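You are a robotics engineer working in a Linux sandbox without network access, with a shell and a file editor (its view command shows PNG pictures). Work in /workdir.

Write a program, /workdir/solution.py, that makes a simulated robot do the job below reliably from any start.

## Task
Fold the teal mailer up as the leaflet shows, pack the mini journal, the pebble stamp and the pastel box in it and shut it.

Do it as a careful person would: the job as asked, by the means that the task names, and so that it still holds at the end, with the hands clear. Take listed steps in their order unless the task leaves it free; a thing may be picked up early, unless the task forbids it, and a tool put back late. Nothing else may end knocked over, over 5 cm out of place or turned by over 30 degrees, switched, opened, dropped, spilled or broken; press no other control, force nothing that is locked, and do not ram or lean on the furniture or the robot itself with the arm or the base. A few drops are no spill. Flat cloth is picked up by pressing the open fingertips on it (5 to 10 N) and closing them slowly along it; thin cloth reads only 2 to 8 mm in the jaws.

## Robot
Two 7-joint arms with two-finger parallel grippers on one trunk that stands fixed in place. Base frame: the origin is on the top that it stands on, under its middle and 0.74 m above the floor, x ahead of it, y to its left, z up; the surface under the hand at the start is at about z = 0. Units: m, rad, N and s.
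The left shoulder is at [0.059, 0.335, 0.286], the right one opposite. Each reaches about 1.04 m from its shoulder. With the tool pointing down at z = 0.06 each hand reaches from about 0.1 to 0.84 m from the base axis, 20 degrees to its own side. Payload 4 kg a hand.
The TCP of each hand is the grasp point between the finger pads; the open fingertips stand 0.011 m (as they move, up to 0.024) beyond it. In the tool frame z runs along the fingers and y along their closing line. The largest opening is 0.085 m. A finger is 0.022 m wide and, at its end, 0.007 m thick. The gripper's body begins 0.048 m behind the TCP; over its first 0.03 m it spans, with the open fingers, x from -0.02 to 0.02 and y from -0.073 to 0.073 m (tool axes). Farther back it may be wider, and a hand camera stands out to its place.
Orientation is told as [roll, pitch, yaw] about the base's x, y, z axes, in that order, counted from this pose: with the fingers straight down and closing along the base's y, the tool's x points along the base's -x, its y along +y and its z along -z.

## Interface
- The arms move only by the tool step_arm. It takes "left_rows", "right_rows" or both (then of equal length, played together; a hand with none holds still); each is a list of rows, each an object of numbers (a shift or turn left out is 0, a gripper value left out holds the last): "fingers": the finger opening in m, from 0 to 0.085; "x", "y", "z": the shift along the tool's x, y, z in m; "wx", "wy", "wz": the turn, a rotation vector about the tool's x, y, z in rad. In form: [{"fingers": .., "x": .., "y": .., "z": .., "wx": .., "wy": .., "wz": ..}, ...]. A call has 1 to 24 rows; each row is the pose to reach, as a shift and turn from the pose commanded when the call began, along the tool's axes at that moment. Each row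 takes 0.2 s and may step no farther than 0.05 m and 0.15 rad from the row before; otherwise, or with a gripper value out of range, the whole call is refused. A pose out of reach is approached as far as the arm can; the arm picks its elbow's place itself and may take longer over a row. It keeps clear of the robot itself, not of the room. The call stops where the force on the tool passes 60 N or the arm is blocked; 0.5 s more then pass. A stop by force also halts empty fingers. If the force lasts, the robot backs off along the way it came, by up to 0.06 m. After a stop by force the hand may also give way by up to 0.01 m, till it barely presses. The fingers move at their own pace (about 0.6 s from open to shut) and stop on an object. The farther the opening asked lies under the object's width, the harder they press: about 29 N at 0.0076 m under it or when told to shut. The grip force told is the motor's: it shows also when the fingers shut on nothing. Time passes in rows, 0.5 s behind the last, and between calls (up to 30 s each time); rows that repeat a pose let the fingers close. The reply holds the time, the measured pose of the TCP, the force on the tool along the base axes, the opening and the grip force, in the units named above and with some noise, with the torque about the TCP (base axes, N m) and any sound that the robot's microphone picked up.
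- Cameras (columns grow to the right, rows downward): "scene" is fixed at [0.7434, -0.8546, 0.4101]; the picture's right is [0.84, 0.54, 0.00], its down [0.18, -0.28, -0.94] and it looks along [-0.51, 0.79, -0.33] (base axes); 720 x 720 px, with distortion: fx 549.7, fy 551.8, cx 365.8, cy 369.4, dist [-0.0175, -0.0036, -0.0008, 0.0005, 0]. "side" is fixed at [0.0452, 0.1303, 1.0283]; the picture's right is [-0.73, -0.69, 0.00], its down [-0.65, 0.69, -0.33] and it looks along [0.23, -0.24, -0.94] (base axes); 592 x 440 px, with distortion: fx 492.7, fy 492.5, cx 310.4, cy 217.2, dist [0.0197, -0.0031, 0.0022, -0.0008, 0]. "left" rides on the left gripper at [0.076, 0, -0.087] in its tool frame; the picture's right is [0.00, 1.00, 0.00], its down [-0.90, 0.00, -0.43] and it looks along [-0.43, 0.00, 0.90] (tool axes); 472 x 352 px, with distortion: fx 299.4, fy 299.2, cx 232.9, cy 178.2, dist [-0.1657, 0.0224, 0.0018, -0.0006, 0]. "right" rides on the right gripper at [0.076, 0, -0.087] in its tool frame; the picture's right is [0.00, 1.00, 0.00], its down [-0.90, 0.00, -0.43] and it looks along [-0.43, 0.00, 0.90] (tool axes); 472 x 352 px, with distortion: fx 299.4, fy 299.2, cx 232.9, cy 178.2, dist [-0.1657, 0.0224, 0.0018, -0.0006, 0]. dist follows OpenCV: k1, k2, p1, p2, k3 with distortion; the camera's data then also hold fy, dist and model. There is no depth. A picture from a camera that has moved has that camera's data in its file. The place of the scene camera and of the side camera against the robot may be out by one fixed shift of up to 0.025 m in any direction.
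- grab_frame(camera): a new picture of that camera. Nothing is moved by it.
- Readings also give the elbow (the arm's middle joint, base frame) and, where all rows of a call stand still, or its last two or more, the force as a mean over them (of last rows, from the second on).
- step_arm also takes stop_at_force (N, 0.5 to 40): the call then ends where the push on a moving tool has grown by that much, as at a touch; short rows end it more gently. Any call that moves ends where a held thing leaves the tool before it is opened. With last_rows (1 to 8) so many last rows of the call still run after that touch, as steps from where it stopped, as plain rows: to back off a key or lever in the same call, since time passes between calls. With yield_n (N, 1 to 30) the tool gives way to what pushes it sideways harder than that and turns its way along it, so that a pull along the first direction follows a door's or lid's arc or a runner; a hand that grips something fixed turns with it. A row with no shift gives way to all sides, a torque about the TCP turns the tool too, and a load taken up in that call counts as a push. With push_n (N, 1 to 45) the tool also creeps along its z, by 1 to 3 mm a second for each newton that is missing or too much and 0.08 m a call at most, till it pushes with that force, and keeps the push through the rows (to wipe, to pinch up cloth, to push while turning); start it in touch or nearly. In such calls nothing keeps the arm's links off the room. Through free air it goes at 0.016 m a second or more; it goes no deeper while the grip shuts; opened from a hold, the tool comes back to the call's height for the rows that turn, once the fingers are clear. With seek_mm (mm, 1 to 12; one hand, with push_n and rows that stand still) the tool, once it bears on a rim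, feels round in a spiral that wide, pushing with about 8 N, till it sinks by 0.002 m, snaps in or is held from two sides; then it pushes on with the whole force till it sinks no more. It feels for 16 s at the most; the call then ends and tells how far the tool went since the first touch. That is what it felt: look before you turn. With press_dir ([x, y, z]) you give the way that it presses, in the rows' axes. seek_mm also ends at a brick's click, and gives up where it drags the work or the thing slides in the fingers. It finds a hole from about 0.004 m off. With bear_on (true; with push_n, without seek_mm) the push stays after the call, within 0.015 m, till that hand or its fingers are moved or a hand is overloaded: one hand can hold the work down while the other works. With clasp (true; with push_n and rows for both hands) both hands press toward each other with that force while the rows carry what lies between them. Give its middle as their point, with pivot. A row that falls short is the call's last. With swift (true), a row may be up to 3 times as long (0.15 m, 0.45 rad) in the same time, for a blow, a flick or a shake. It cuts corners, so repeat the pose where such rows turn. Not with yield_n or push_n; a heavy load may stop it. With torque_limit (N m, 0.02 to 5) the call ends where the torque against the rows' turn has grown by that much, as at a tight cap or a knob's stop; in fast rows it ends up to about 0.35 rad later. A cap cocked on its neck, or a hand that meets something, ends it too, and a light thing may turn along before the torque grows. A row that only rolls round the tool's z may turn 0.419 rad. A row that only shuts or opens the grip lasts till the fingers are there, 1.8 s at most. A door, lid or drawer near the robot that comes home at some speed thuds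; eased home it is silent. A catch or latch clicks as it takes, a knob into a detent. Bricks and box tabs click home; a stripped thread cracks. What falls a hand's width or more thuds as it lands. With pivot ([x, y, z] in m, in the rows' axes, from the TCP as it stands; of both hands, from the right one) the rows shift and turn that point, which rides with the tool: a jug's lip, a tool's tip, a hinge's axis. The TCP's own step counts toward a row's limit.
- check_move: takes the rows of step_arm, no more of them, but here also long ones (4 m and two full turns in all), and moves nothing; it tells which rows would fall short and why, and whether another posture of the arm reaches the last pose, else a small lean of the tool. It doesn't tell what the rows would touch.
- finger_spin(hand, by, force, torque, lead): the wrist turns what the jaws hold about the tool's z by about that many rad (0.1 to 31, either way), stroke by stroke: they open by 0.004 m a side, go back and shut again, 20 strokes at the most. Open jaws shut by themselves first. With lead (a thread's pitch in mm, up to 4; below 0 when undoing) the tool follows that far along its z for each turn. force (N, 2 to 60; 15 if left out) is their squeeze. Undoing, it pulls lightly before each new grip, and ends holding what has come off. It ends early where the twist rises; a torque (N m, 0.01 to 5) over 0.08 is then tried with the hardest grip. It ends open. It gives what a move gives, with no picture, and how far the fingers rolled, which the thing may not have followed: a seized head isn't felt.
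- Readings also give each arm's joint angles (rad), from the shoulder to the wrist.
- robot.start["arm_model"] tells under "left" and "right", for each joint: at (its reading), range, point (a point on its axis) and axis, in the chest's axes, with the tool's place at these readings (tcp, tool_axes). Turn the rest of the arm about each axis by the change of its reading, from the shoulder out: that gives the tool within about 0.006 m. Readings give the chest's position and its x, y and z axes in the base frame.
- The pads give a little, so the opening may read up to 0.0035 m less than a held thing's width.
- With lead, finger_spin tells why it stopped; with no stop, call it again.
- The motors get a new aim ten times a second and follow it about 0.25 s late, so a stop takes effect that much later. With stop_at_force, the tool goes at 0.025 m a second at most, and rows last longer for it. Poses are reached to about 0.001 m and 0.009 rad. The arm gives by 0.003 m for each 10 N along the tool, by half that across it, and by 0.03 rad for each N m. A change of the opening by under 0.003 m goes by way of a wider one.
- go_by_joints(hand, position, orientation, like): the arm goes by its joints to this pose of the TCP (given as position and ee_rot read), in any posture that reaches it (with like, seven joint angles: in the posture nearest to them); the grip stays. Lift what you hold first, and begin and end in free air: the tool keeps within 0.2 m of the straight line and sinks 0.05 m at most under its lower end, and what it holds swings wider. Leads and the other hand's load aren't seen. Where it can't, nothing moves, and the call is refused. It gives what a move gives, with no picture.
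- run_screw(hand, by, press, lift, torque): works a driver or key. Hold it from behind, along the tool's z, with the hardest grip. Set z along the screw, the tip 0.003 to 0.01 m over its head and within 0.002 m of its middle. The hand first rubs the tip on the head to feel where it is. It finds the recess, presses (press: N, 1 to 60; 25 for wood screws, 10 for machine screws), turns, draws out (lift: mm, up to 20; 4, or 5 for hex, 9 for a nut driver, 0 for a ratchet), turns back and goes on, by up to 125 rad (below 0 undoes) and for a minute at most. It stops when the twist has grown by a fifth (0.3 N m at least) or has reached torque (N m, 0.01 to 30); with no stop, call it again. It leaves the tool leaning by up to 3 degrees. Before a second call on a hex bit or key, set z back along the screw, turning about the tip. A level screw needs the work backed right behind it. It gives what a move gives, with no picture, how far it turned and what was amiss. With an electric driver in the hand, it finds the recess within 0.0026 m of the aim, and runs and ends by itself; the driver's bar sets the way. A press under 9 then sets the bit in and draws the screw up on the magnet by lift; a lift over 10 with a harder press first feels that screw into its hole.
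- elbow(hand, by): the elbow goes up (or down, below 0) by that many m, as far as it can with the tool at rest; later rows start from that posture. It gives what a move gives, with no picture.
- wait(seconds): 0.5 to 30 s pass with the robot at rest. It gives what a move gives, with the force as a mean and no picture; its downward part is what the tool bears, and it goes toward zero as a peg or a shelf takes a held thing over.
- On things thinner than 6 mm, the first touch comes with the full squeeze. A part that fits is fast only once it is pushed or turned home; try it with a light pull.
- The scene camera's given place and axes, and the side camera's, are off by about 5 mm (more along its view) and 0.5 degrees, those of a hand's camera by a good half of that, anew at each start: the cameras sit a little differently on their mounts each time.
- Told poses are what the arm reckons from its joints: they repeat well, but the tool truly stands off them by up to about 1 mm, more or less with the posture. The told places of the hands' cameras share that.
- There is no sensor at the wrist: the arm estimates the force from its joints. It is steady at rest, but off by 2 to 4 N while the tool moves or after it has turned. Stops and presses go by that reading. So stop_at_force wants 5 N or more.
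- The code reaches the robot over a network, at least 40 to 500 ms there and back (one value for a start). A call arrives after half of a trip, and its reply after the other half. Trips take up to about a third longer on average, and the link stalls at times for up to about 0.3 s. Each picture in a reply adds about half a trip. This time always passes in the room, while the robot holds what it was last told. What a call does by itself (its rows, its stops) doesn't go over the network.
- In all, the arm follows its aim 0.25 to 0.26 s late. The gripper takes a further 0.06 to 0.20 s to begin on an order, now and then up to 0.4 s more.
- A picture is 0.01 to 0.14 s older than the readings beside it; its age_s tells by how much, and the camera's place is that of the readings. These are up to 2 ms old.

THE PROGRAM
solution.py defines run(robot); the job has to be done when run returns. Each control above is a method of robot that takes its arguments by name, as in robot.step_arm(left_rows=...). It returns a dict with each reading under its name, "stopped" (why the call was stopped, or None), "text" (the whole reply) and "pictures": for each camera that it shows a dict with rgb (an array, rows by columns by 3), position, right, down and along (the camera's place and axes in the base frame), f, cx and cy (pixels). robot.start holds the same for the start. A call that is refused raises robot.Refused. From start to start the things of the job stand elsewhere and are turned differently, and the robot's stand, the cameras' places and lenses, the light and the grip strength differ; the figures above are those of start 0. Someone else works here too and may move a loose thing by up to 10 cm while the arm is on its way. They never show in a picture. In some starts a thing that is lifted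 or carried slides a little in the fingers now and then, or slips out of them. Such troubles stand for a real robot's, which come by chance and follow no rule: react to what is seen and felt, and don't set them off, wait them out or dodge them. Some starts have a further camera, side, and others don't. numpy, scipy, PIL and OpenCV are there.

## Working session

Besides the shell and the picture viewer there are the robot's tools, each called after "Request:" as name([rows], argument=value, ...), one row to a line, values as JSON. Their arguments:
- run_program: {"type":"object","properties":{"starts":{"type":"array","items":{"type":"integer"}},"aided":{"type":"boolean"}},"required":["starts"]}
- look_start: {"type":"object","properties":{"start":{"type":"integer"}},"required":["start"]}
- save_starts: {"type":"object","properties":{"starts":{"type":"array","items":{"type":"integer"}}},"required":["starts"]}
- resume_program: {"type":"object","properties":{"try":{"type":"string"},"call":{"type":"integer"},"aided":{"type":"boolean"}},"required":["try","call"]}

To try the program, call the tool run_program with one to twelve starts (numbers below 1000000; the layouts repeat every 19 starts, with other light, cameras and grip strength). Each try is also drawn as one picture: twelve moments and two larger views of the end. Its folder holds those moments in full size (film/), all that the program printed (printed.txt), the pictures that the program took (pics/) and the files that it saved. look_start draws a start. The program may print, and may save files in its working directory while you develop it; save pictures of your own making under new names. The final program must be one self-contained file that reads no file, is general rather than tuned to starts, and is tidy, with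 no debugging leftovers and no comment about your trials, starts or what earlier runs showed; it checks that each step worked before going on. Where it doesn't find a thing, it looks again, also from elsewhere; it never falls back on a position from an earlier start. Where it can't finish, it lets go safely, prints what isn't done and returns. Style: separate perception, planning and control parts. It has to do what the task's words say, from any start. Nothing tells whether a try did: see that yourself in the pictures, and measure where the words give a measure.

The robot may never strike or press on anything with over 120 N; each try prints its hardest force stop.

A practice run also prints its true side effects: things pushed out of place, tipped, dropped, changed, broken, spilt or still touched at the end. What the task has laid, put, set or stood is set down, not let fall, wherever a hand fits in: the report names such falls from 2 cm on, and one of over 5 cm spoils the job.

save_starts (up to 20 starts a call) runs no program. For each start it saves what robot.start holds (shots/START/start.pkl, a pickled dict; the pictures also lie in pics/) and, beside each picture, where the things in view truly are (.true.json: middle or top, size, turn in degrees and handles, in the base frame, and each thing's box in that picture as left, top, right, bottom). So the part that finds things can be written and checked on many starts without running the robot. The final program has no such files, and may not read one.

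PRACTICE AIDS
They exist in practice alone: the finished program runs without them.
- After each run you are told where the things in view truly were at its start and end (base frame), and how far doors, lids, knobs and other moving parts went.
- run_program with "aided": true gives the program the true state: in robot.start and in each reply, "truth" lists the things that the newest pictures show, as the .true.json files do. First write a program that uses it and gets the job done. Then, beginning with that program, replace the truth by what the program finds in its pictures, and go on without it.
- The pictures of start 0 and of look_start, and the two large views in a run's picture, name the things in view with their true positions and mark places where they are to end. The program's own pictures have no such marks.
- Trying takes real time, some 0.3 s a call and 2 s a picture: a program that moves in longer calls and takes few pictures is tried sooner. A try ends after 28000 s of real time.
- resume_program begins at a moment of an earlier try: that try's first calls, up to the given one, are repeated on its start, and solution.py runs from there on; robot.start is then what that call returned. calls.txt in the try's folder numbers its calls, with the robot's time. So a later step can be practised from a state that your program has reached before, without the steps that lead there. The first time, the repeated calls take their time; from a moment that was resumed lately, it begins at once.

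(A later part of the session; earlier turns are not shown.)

```bash
cd /workdir && python3 dev/lg2.py runs/022_start58 runs/022_start244 | grep -v '^calib' | cut -c1-330; python3 dev/lg2.py runs/022_start265 | tail -12 | cut -c1-900
```

```text
== runs/022_start58
#prise front wall c44 m25r lever31 BOX 144 -129 -6.7 H26/11 .in[8 1 2] w0 .lift[7 0 4] w0 front=51 BOX 142 -131 -5.8 VT51 
#prise tuck flap c68 m14l lever14 H39/11 .in[-12 0 3] w0 .lift[-10 0 5] w0 tuck=52 VT53 
#raise back wall c88 m-31l SLIDE from [0.143 -0.132 -0.11 ] BOX 19 -126 14.2 SLID to [0.018 -0.125 0.249] t275 m5r H26/11 back=47 tuck=18 VT48 
#crease back wall c128 m3r SLIDE from [0.018 -0.126 0.258] SLID to [0.018 -0.126 0.258] t322 m3r H26/11 <0.05 -2.3 1.2 0.5 > .[0 0 0] w0 stopped in row 22 (left hand): FORCE 60 N Attempt 1 failed: stopped in row 22 (left hand): FORCE 60 N 
#crease back wall c145 front=45 back=102 rbe=-21 lbe=-17 lid=-19 rlw=-10 BOX 34 -126 23.1 VT103 
#crease front wall c149 m-38r SLIDE from [0.034 -0.126 0.405] <0.02 0.3 0.4 -0.  rbe:-44/-21> <0.02 0.8 -2.2 -0.1 > front=51 back=82 BOX 114 -115 42.6 SLID to [0.116 -0.116 0.743] t367 m11l back=72 BOX 118 -110 40.0 H40/11 lwt=2 front=95 lfe=-39 rfe=-39 VT93 
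#fold right front ear c190 m-1000N SLIDE from [0.118 -0.111 0.701] SLID to [0.118 -0.111 0.701] t418 m-1000N Attempt 1 failed: no room to fold the right front ear 
#fold right front ear c190 m-1000N SLIDE from [0.118 -0.111 0.701] <0.06 -0.2 0.5 -0.2 lfe:-2/-31> front=90 lfe=-31 lbe=-12 BOX 257 239 -18.2 SLID to [0.257 0.24 -0.32 ] t476 m29l H21/10 rfe=92 rbe=-16 VT88 
#fold right back ear c230 m19l <0.05 0.4 0.4 -0.  rlw:-0/-60> rlw=-60 H21/11 <0.06 0.6 0.7 0.3 rlw:-0/-60> <0.05 0.4 1.1 -0.4 rlw:0/-60> rbe=88 lid=-21 VT89 
#fold left front ear c249 m-14r SLIDE from [0.258 0.242 -0.324] <0.06 0.4 1.4 -0.3 rlw:0/-60> back=65 BOX 238 -72 47.0 SLID to [0.239 -0.073 0.818] t566 m29r <0.05 -0.1 -1.3 -0.4 rlw:-0/-46> rlw=-46 H27/11 front=88 lfe=91 VT88 
#fold left back ear c289 m29r <0.04 0.7 -1.6 -0.  rlw:-0/-46> H27/11 back=63 lbe=87 VT89 
#prise left inner wall c309 m29r H18/11 .in[1 -9 2] w0 .lift[1 -5 5] w0 liw=53 back=60 lid=-22 VT53 
#raise left outer wall c332 m30l H30/11 low=48 lwt=0 liw=27 VT47 
#iron left wall top c354 m30l <0.04 0. -0.2 -0.1 rlw:-0/-46> H30/11 <0.04 0. 0.3 0.  rlw:-0/-46> low=50 lwt=34 liw=33 L L VT39 
#roll left inner wall c386 m29r <0.06 0.9 -0.4 0.2 lwt:54/34> H28/11 <0.05 1.1 -0.2 0.3 lwt:53/34> .shut[3 12 10] w36 .[0 0 0] w35 stopped in row 11 (right hand): FORCE 60 N Attempt 1 failed: stopped in row 11 (right hand): FORCE 60 N 
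#roll left inner wall c406 <0.05 0.5 -0.8 0.1 lwt:90/34 liw:90/66> low=52 liw=66 back=62 BOX 240 -74 47.4 L L <0.06 0.7 -0.8 0.  low:-2/52 lwt:100/34 liw:90/66> VF-2 m29r <0.05 0.8 -0.5 0.2 liw:38/66> H29/11 <0.04 0.7 -0.3 0.2 liw:38/66> .shut[2 11 9] w35 .[0 0 0] w0 stopped in row 12 (right hand): FORCE 60 N Attempt 2 failed: s
#roll left inner wall c440 <0.06 -1.2 -1. -0.6 lwt:90/32 liw:90/68 rlw:0/-46> lwt=32 liw=68 BOX 246 -82 47.3 L L <0.06 0.5 -0.9 0.2 lwt:101/32 liw:90/68> VF-3 m29r <0.05 0.7 -0.7 0.1 lwt:51/32 liw:38/68> H27/11 <0.04 0.5 -0.1 0.3 lwt:51/32 liw:37/68> .shut[2 11 8] w36 .[0 0 0] w45 stopped in row 24 (left hand): FORCE 60 N Attemp
#roll left inner wall c474 <0.05 0.4 -1.1 0.2 lwt:90/34 liw:90/68> lwt=34 back=65 BOX 251 -88 47.4 L L <0.06 0.6 -0.7 0.3 low:-4/52 lwt:101/34 liw:90/68> VF-4 m29r <0.04 0.9 -0.3 0.2 lwt:55/34 liw:34/68> H28/11 <0.04 0.7 0.1 0.4 liw:32/68> .shut[2 10 10] w35 .[0 0 0] w44 stopped in row 24 (left hand): FORCE 60 N Attempt 4 failed
#roll left inner wall c508 <0.06 1.4 -1.5 -0.1 lwt:90/34 liw:90/68> rbe=78 BOX 253 -94 48.0 L L <0.06 0.4 -2.1 -0.4 low:-0/52 lwt:100/34 liw:90/68> VF-0 m29r <0.05 0.7 -0.7 -0.  lwt:58/34 liw:39/68> H29/11 <0.04 0.4 -0.3 0.3 liw:36/68> .shut[0 0 0] w39 stopped in row 5 (left hand): FORCE 60 N Attempt 5 failed: stopped in row 5 (
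#end c544 min 339 99 z6 yaw31; peb 245 50 z6 yaw22; pas 155 10 z6 yaw30
== runs/022_start244
#prise front wall c47 m28r lever15 BOX 269 -389 -120.7 H11/11 BOX 270 -391 -120.7 .in[7 2 2] w0 .lift[6 2 4] w0 front=50 BOX 272 -386 -121.0 VT50 
#prise tuck flap c69 m29r lever1 H16/11 .in[-8 2 2] w0 .lift[-7 2 4] w0 tuck=48 BOX 274 -390 -120.5 VT47 
#raise back wall c89 m27l H32/11 tuck=19 back=48 VT49 
#crease back wall c110 m16l H32/11 tuck=16 rbe=-41 lid=-39 back=89 VT87 
#crease front wall c132 m-22r SLIDE from [0.275 -0.392 -2.094] lid=-37 back=83 lbe=-41 BOX 360 -351 -156.1 SLID to [0.36 -0.352 -2.722] t321 m29l H24/11 rwt=2 rfe=-15 front=88 lfe=-15 VT89 
#fold right front ear c167 m30r H14/11 BOX 362 -353 -156.1 rfe=91 front=83 VT89 
#fold right back ear c187 m10r H14/12 <0.04 0.7 2.2 0.1 > rbe=89 back=82 VT94 
#fold left front ear c207 m-1l SLIDE from [0.362 -0.355 -2.724] <0.03 0.1 2.1 0.3 > front=89 BOX 359 -306 -147.4 SLID to [0.359 -0.308 -2.569] t447 m-1l H26/11 front=84 lfe=91 VT93 
#fold left back ear c242 m18l H28/11 lbe=89 VT90 
#prise left inner wall c261 m11l H35/11 .in[0 -11 3] w0 .lift[0 -4 7] w0 liw=54 VT57 
#raise left outer wall c283 m30l H29/11 low=49 liw=26 VT48 
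#iron left wall top c305 m29l H28/11 low=53 lwt=46 liw=31 BOX 361 -307 -146.8 VT41 
#roll left inner wall c326 m29l H27/11 .shut[2 -1 -3] w9 <0.05 -0.7 1.3 -0.3 lwt:90/46 liw:90/64> back=84 liw=64 lfe=88 L L <0.05 -0.1 2. -0.2 low:-6/53 lwt:101/46 liw:90/64> VF-6 Attempt 1 failed: couldn't roll the left inner wall 
#roll left inner wall c359 m29l < BAD0.12 -0. 1.9 -0.1 low:-6/53 lwt:101/46 liw:90/64> < BAD0.12 -0. 1.9 -0.1 low:-6/53 lwt:101/46 liw:90/64> L <0.08 -0.1 1.3 -0.2 low:-3/53 lwt:76/46> H26/11 < BAD0.13 -0.1 0.9 0.  low:-3/53 lwt:76/46> .shut[0 -1 -4] w9 <0.05 -1.2 1. -0.3 lwt:90/45 liw:90/66> lbe=87 liw=66 lfe=86 BOX 363 -307 -1
#roll left inner wall c405 m29l < BAD0.13 0.4 1.8 0.2 low:-6/53 lwt:101/45 liw:90/66> < BAD0.13 0.4 1.8 0.2 low:-6/53 lwt:101/45 liw:90/66> L <0.09 0.1 1.1 0.1 low:-4/53 lwt:76/45> H28/11 < BAD0.14 0.1 1.1 0.1 low:-4/53 lwt:76/45> .shut[-1 0 -1] w9 <0.06 0.1 1.3 -0.  lwt:90/45 liw:90/66> front=86 L L <0.06 0.6 1.8 -0.2 low:-6/53
#roll left inner wall c451 m29l < BAD0.13 0.7 1.9 0.1 low:-6/53 lwt:101/45 liw:90/66> < BAD0.13 0.7 1.9 0.1 low:-6/53 lwt:101/45 liw:90/66> L <0.09 0.4 1.1 -0.1 low:-5/53 lwt:75/45> H28/11 <0.05 0.1 1.5 0.2 liw:28/66> .shut[1 0 -2] w9 <0.06 0. 1.4 -0.2 lwt:90/44 liw:90/66> lbe=86 lwt=44 BOX 364 -307 -147.0 L L <0.05 0.6 1.9 0.2 
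#roll left inner wall c497 m29l < BAD0.13 0.5 1.9 0.1 low:-6/53 lwt:101/44 liw:90/66> < BAD0.13 0.5 1.9 0.1 low:-6/53 lwt:101/44 liw:90/66> L <0.09 0.2 1.3 -0.  low:-4/53 lwt:76/44 liw:46/66> H27/11 < BAD0.14 0.1 1.3 0.1 low:-4/53 lwt:76/44 liw:46/66> .shut[0 0 -1] w9 <0.05 -1.1 1.1 -0.3 lwt:90/42 liw:90/66> lwt=42 lfe=91 BOX 36
#end c545 
#roll right inner wall c498 m28l row=52 H30/11 .shut[0 0 -1] w10 .[0 1 -1] w0 heard: click, click rfe=90 rwt=93 riw=86 row=90 BOX 312 -244 14.5 VT88 
#square front wall c520 m30l VT89 
#fold right lid wing c533 m-38r SLIDE from [0.312 -0.244 0.251] <0.04 -3.1 0.9 -0.4 > BOX 242 -29 -109.6 SLID to [0.244 -0.027 -1.92 ] t942 m16r H26/11 lwt=94 back=90 lid=-15 rlw=92 VT89 
#fold left lid wing c573 m18r H26/11 llw=94 BOX 242 -31 -109.9 VT80 
#fold tuck flap c596 m25l rwt=92 back=87 lid=-35 tuck=58 BOX 242 -29 -110.2 VT58 
#pack mini journal c620 L f:journal 0.75 [1.8 -1.6 -1. ] m29r f:journal 0.84 [0.1 -1.6 0.5] m29r BOX 295 -51 -119.2 f:journal 0.46 None .[-1 0 4] w55 z29 min -7 23 z3; pas -134 -62 z6 yaw-76 <0.04 -7.7 1.1 0.3 > L f:journal 0.84 [-0.5 -0.1 0.5] m29l L f:journal 0.86 [-0. 0.8 0.5] min -9 50 z3; pas -134 -62 z6 yaw-76 
#pack pebble stamp c678 L f:stamp 0.89 [1.3 -0.5 0.5] m31l <0.06 -2.3 0.8 -0.4 > f:stamp 0.83 [0.3 -0.5 -1. ] m31l lid=-21 tuck=48 BOX 292 -174 -97.5 f:stamp 0.25 None .[0 0 0] w36 z106 stopped in row 4 (left hand): the force on the tool changed by as much as was asked; the commanded pose now lies on the row's line, as far along as the tool got back=89 lid=-19 BOX 285 -284 -96.0 f:stamp 0.30 None .[0 0 0] w36 z107 stopped in row 4 (left hand): the force on the tool changed by as much as was asked; the commanded pose now lies on the row's line, as far along as the tool got BOX 282 -394 -90.8 f:stamp 0.35 None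 .[0 0 0] w36 z113 left hand out of reach, approached as far as the arm can: row 4 (row 4: joint 4 at its end (1 is at the shoulder); short by 0.029 m and 0.017 rad) min -12 55 z3 yaw2; peb -117 -19 z83 yaw-5 tilt1; pas -491 15 z6 yaw76 Attempt 1 failed: out of the left hand's reach .
#pack pebble stamp c723 L f:stamp 0.50 None L f:stamp 0.44 None L f:stamp 0.43 None L f:stamp 0.68 [2.6 6.2 -3. ] <0.06 3.8 -0.3 -0.1 > back=91 lid=-22 tuck=50 BOX 282 -475 -90.1 L f:stamp 0.68 [0.3 -1.9 0. ] min -13 55 z3 yaw2; peb -112 -25 z0 yaw-3; pas -571 25 z6 yaw75 Attempt 2 failed: the pebble stamp isn't in the mailer 
#pack pebble stamp c753 L f:stamp 0.66 [0.9 -0.9 -1.5] m-1000N m-1000N m31r min -13 55 z3 yaw2; peb -112 -25 z0 yaw-3; pas -571 24 z6 yaw75 Attempt 3 failed: the right hand: stopped (right hand): FORCE 87 N 
#pack pebble stamp c763 L f:stamp 0.69 [0.9 -0.9 -1.5] m-1000N m-1000N m31r < BAD0.30 4.9 2.1 -1.9 > lid=-27 llw=81 tuck=57 BOX 279 -474 -88.4 tilt24 f:stamp 0.37 None min -18 55 z3 tilt24; peb -112 -19 z0 yaw-5; pas -569 43 z6 yaw73 Attempt 4 failed: the pebble stamp isn't where it was 
#pack pebble stamp c777 L f:stamp 0.68 [0.9 -1.9 -1.5] m-1000N m-1000N m31r < BAD0.35 18.8 12.2 4.2 > lid=-29 tuck=47 BOX 271 -459 -94.5 tilt14 f:stamp 0.35 None min -18 55 z3 tilt14; peb -95 -21 z0 yaw2; pas -556 -8 z6 yaw80 Attempt 5 failed: the pebble stamp isn't where it was Stopped (too many failed attempts). Not done: pack it, shut it. 
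#end c796 BOX 269 -457 -96.3 min -15 56 z3 yaw0 tilt0; peb -92 -22 z0 yaw3 tilt0; pas -554 -24 z6 yaw81 tilt0
```

```bash
cd /workdir && wc -l src/*.py && cat src/a_head.py src/b_models.py
```

```text
   111 src/a_head.py
   216 src/b_models.py
    91 src/c_1views.py
   151 src/c_2mailer.py
   100 src/c_3things.py
    94 src/c_4room.py
   404 src/d_strokes.py
   308 src/e_planner.py
   121 src/f_rig.py
   110 src/g_hands.py
   147 src/h_eyes.py
   214 src/i_job.py
  2067 total
"""Fold the teal mailer, pack the three things in it and shut it.

One hand holds the card down while the other makes a fold. Creases are bent past
their final angle and held there, because the card springs back. When the arms
cannot make a fold where the mailer lies, the mailer is slid to a better place.

Mailer frame: origin under the middle of its floor, X towards the front wall,
Z up. The card and the strokes on it are given in mm and degrees, all else in m
and rad.
"""
import contextlib
import itertools
import re
from dataclasses import dataclass, field, replace

import cv2
import numpy as np
from scipy import ndimage, sparse
from scipy.sparse.csgraph import dijkstra
from scipy.spatial import cKDTree
from scipy.spatial.transform import Rotation

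HANDS = ("left", "right")
MM = 0.001
X, Y, Z = np.eye(3)


class Setback(Exception):
    """A step did not work; it may be tried again."""


class GiveUp(Exception):
    """The job cannot be finished."""


# ======================================================================
# Geometry
# ======================================================================

def other(hand):
    return HANDS[hand == "left"]


def norm(v):
    return np.sqrt(dot(v, v))


def dot(a, b):
    return np.einsum("...i,...i->...", a, b)


def unit(v):
    return v / np.maximum(norm(v), 1e-9)[..., None]


def wrap(angle):
    return (angle + np.pi) % (2 * np.pi) - np.pi


def polar(radius, degrees):
    return radius * np.array([np.cos(np.radians(degrees)), np.sin(np.radians(degrees))])


def rotation(vector):
    return Rotation.from_rotvec(vector).as_matrix()


def turn_between(a, b):
    """Rotation vector, in the axes of a, that turns a into b."""
    return Rotation.from_matrix(a.T @ b).as_rotvec()


def angle_about(a, b, axis):
    return np.arctan2(dot(np.cross(a, b), axis), dot(a, b))


def upright(camera_side):
    """Tool axes with the fingers straight down and the camera on the given side."""
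    return np.column_stack([camera_side, np.cross(-Z, camera_side), -Z])


def lean(toward, degrees):
    """Rotation that tips the top of an upright tool toward a level direction."""
    return rotation(np.cross(Z, toward) * np.radians(degrees))


def heading(degrees):
    return np.append(polar(1.0, degrees), 0.0)


def frame_of(place):
    """Origin and axes of places (x, y, yaw) on the table."""
    place = np.asarray(place, float)
    return place * [1, 1, 0], rotation(place * [0, 0, 1])


def to_world(place, points):
    origin, axes = frame_of(place)
    return points @ np.swapaxes(axes, -1, -2) + origin[..., None, :]


def along_outline(polygon, spacing):
    """Points at about the given spacing round a polygon, and the direction of their edges."""
    points, directions = [], []
    for a, b in zip(polygon, np.roll(polygon, -1, axis=0)):
        count = max(1, round(norm(b - a) / spacing))
        points += [a + (b - a) * (i + 0.5) / count for i in range(count)]
        directions += [unit(b - a)] * count
    return np.array(points), np.array(directions)


# ======================================================================
# Models of the mailer and of the robot
# ======================================================================

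CARD = 3.0
HALF_DEPTH = 56.5
WALL = 63.0
EAR_CREASE = 95.0
SIDE_CREASE = 98.2
WALL_TOP = 6.9
INNER_WALL = 60.4
LID = 110.0
WING_CREASE = 87.2
TUCK = 56.0
SIDES = {1: "right", -1: "left"}


@dataclass
class Panel:
    """A piece of the flat blank; its crease runs through `crease`, across `outward`."""
    parent: str
    crease: np.ndarray
    outward: np.ndarray
    outline: list


def blank_panels():
    def rectangle(x0, x1, y0, y1):
        return [(x0, y0), (x1, y0), (x1, y1), (x0, y1)]

    rim = HALF_DEPTH + WALL
    fold = rim + LID
    top = SIDE_CREASE + WALL
    inner = top + WALL_TOP
    ear = [(4, 0), (4, 49), (8, 53), (46.2, 53), (60.5, 27.5), (62, 0)]
    wing = [(2, 0), (7, 15), (15, 27), (25, 36), (50, 53), (83, 53), (102, 0)]
    tuck = [(0, 81), (34, 81), (45, 78), (53, 70), (TUCK, 59)]
    tuck += [(u, -v) for u, v in reversed(tuck)]
    panels = {
        "floor": Panel(None, None, None, rectangle(-HALF_DEPTH, HALF_DEPTH, -SIDE_CREASE, SIDE_CREASE)),
        "front wall": Panel("floor", X * HALF_DEPTH, X, rectangle(HALF_DEPTH, rim, -EAR_CREASE, EAR_CREASE)),
        "back wall": Panel("floor", -X * HALF_DEPTH, -X, rectangle(-HALF_DEPTH, -rim, -EAR_CREASE, EAR_CREASE)),
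        "lid": Panel("back wall", -X * rim, -X, rectangle(-rim, -fold, -WING_CREASE, WING_CREASE)),
        "tuck flap": Panel("lid", -X * fold, -X, [(-fold - u, v) for u, v in tuck]),
    }
    for s, side in SIDES.items():
        for e, end in ((1, "front"), (-1, "back")):
            outline = [(e * (HALF_DEPTH + u), s * (EAR_CREASE + v)) for u, v in ear]
            panels[f"{side} {end} ear"] = Panel(f"{end} wall", s * Y * EAR_CREASE, s * Y, outline)
        edge = s * (inner + INNER_WALL)
        panels[f"{side} outer wall"] = Panel(
            "floor", s * Y * SIDE_CREASE, s * Y, rectangle(-57.7, 57.7, s * SIDE_CREASE, s * top))
        panels[f"{side} wall top"] = Panel(
            f"{side} outer wall", s * Y * top, s * Y, rectangle(-53.5, 53.5, s * top, s * inner))
        panels[f"{side} inner wall"] = Panel(
            f"{side} wall top", s * Y * inner, s * Y,
            [(-53.5, s * inner), (53.5, s * inner), (50.5, edge), (-50.5, edge)])
        panels[f"{side} lid wing"] = Panel(
            "lid", s * Y * WING_CREASE, s * Y, [(-rim - u, s * (WING_CREASE + v)) for u, v in wing])
    return panels


PANELS = blank_panels()
CREASES = [name for name in PANELS if name != "floor"]


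def panel_frames(folds):
    """For each panel, the rotation and shift (m) from the flat blank to the folded mailer."""
    frames = {"floor": (np.eye(3), np.zeros(3))}
    for name in CREASES:
        panel = PANELS[name]
        axes, shift = frames[panel.parent]
        pivot = (panel.crease + Z * CARD / 2) * MM
        bend = cv2.Rodrigues(np.cross(panel.outward, Z) * np.radians(folds.get(name, 0.0)))[0]
        frames[name] = (axes @ bend, shift + axes @ (pivot - bend @ pivot))
    return frames


def panel_corners(name):
    """Corners (m) of a panel's middle layer in the flat blank, anticlockwise from above."""
    corners = np.array([(x, y, CARD / 2) for x, y in PANELS[name].outline]) * MM
    return corners if np.cross(corners[1] - corners[0], corners[2] - corners[1])[2] > 0 else corners[::-1]


def card_points(folds):
    """Points (m, mailer frame) spread over all panels."""
    cloud = []
    for name, (axes, shift) in panel_frames(folds).items():
        rim, _ = along_outline(panel_corners(name), 0.02)
        cloud.append(np.vstack([rim, (rim[::2] + rim.mean(0)) / 2]) @ axes.T + shift)
    return np.vstack(cloud)


FINGER_HALF_WIDTH = 11.0
FINGER_THICKNESS = 7.0
WIDE_OPEN = 85.0
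TOOL_AT_REST = np.diag([-1.0, 1.0, -1.0])
HAND_BALLS = np.array([
    (0, 0, 0.008, 0.016), (0, 0, -0.02, 0.024), (0, 0.043, -0.058, 0.024), (0, -0.043, -0.058, 0.024),
    (0.078, 0, -0.1, 0.026), (0.055, 0.025, -0.16, 0.025), (0.055, -0.025, -0.16, 0.025),
    (-0.005, 0, -0.105, 0.047), (0, 0, -0.17, 0.044), (0, 0, -0.24, 0.048)])
FINGER_BALLS = [(0.003, 0.012, 0.019), (0.008, -0.01, 0.021), (0.015, -0.035, 0.025)]
ARM_RADII = np.r_[HAND_BALLS[:, 3], [0.055, 0.048, 0.048, 0.065], [0.055] * 3]
STAND = [((0, 0, 0), (0, 0, 0.05), 0.048), ((-0.07, 0, 0.085), (0.04, 0, 0.085), 0.04),
         ((0, 0, 0.08), (-0.2, 0, 0.9), 0.03)]
BASE_RADIUS = 0.05


def fingertip_lead(opening):
    """How far (mm) the fingertips stand beyond the TCP at an opening (mm)."""
    return np.sqrt(57.5 ** 2 - (opening / 2 - 5.7) ** 2) - 33.0


class Arm:
    """Kinematics of one arm."""

    def __init__(self, model, chest):
        self.reference = np.array(model["at"])
        self.low, self.high = np.array(model["range"]).T
        self.points = np.array(model["point"]) + chest
        self.axes = unit(np.array(model["axis"]))
        self.tcp = np.array(model["tcp"]) + chest
        self.tool = Rotation.from_matrix(np.array(model["tool_axes"]).T).as_matrix()
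        tcp, _, points, axes = self.forward(np.zeros(7))
        self.signs = np.sign(axes[:, 1] + axes[:, 2])
        self.shoulder = np.append(points[0, :2], points[1, 2])
        self.upper, self.fore, self.hand = np.diff(np.append(points[[1, 3, 5], 2], tcp[2]))

    def forward(self, joints):
        """TCP, tool axes, and a point on and the direction of each joint's axis, for arrays of postures."""
        shift = np.zeros(joints.shape[:-1] + (3,))
        axes, points, directions = rotation(shift), [], []
        for point, axis, angle in zip(self.points, self.axes, (joints - self.reference).T):
            turn = rotation(np.multiply.outer(angle, axis))
            points.append(axes @ point + shift)
            directions.append(axes @ axis)
            axes = axes @ turn
            shift = points[-1] - axes @ point
        return axes @ self.tcp + shift, axes @ self.tool, np.array(points), np.array(directions)

    def track(self, joints, tcp, tool):
        """The joint angles nearest to the given ones that reach a pose; None if there are none."""
        joints = np.array(joints, float)
        for _ in range(15):
            at, axes, points, directions = self.forward(joints)
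            error = np.r_[tcp - at, axes @ turn_between(axes, tool)]
            if norm(error) < 2e-4:
                return joints if np.all((joints > self.low) & (joints < self.high)) else None
            jacobian = np.vstack([np.cross(directions, at - points).T, directions.T])
            change = jacobian.T @ np.linalg.solve(jacobian @ jacobian.T + 1e-5 * np.eye(6), error)
            joints += change * min(1.0, 0.3 / np.abs(change).max())
        return None

    def postures(self, tcp, tool, swivel):
        """Closed-form postures for arrays of poses, the elbow swung out of the vertical by `swivel`.

        Gives the joint angles, the balls that wrap the arm and the room (m) left to the arm's limits.
        """
        wrist = tcp - self.hand * tool[..., 2]
        span = norm(wrist - self.shoulder)
        ahead = (wrist - self.shoulder) / span[..., None]
        up = unit(Z - ahead * ahead[..., 2:])
        bulge = np.cos(swivel)[..., None] * up + np.sin(swivel)[..., None] * np.cross(ahead, up)
        length = np.clip(span, 0.2, self.upper + self.fore - 1e-3)[..., None]
        foot = (self.upper ** 2 - self.fore ** 2 + length ** 2) / (2 * length)
        elbow = self.shoulder + foot * ahead + np.sqrt(self.upper ** 2 - foot ** 2) * bulge
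        upper, fore = (elbow - self.shoulder) / self.upper, unit(wrist - elbow)
        elbow_axis = np.cross(bulge, ahead)
        shoulder_axis = unit(np.cross(Z, upper))
        wrist_axis = unit(np.cross(fore, tool[..., 2]))
        joints = self.signs * np.stack([
            angle_about(Y, shoulder_axis, Z), angle_about(Z, upper, shoulder_axis),
            angle_about(shoulder_axis, elbow_axis, upper), angle_about(upper, fore, elbow_axis),
            angle_about(elbow_axis, wrist_axis, fore), angle_about(fore, tool[..., 2], wrist_axis),
            angle_about(wrist_axis, -tool[..., 1], tool[..., 2])], axis=-1)
        slack = np.minimum(self.high - joints, joints - self.low)
        slack[..., 3] = np.abs(joints[..., 5]) - 0.1
        room = np.minimum(0.15 * (slack.min(-1) - 0.08), np.minimum(span - 0.25, 0.728 - span))
        return joints, self.wrap_in_balls(tcp, tool, wrist, elbow), room

    def balls(self, joints):
        tcp, tool, points, _ = self.forward(joints)
        return self.wrap_in_balls(tcp, tool, points[5], points[3])

    def outward_shape(self, joints, opening):
        """Balls (x, y, z, radius) that cover all that a camera sees of the arm and the stand."""
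        tcp, tool = self.forward(joints)[:2]
        shape = [np.c_[self.balls(joints), ARM_RADII + 0.008][2:]]
        for side, (out, z, radius) in itertools.product((1, -1), FINGER_BALLS):
            shape.append(np.append(tcp + tool @ [0, side * (opening / 2 + out), z], radius))
        for start, end, radius in STAND + [(self.shoulder * [1, 1, 0], self.shoulder, BASE_RADIUS + 0.01)]:
            shape += [np.append(at, radius + 0.012) for at in np.linspace(start, end, 16)]
        return np.vstack(shape)

    def wrap_in_balls(self, tcp, tool, wrist, elbow):
        balls = np.empty(elbow.shape[:-1] + (len(ARM_RADII), 3), np.float32)
        balls[..., :len(HAND_BALLS), :] = tcp[..., None, :] + HAND_BALLS[:, :3] @ np.swapaxes(tool, -1, -2)
        links = [wrist + (elbow - wrist) * t for t in (0, 0.3, 0.62, 1)]
        links += [elbow + (self.shoulder - elbow) * t for t in (0.25, 0.5, 0.75)]
        for i, point in enumerate(links, len(HAND_BALLS)):
            balls[..., i, :] = point
        return balls


def gap_between_arms(one, another):
    """Least gap between each of the ball sets (..., a, balls, 3) and each of (..., b, balls, 3)."""
    count = len(ARM_RADII)
    p = one.reshape(one.shape[:-3] + (-1, 3))
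    q = another.reshape(another.shape[:-3] + (-1, 3))
    squares = dot(p, p)[..., None] + dot(q, q)[..., None, :] - 2 * p @ np.swapaxes(q, -1, -2)
    distances = np.sqrt(np.abs(squares)).reshape(one.shape[:-2] + (count, -1, count))
    near_tool = 0.012 * (np.arange(count) < len(HAND_BALLS) - 1)
    radii = (ARM_RADII - near_tool).astype(np.float32)
    return ((distances - radii[:, None, None]).min(-3) - radii).min(-1)
```

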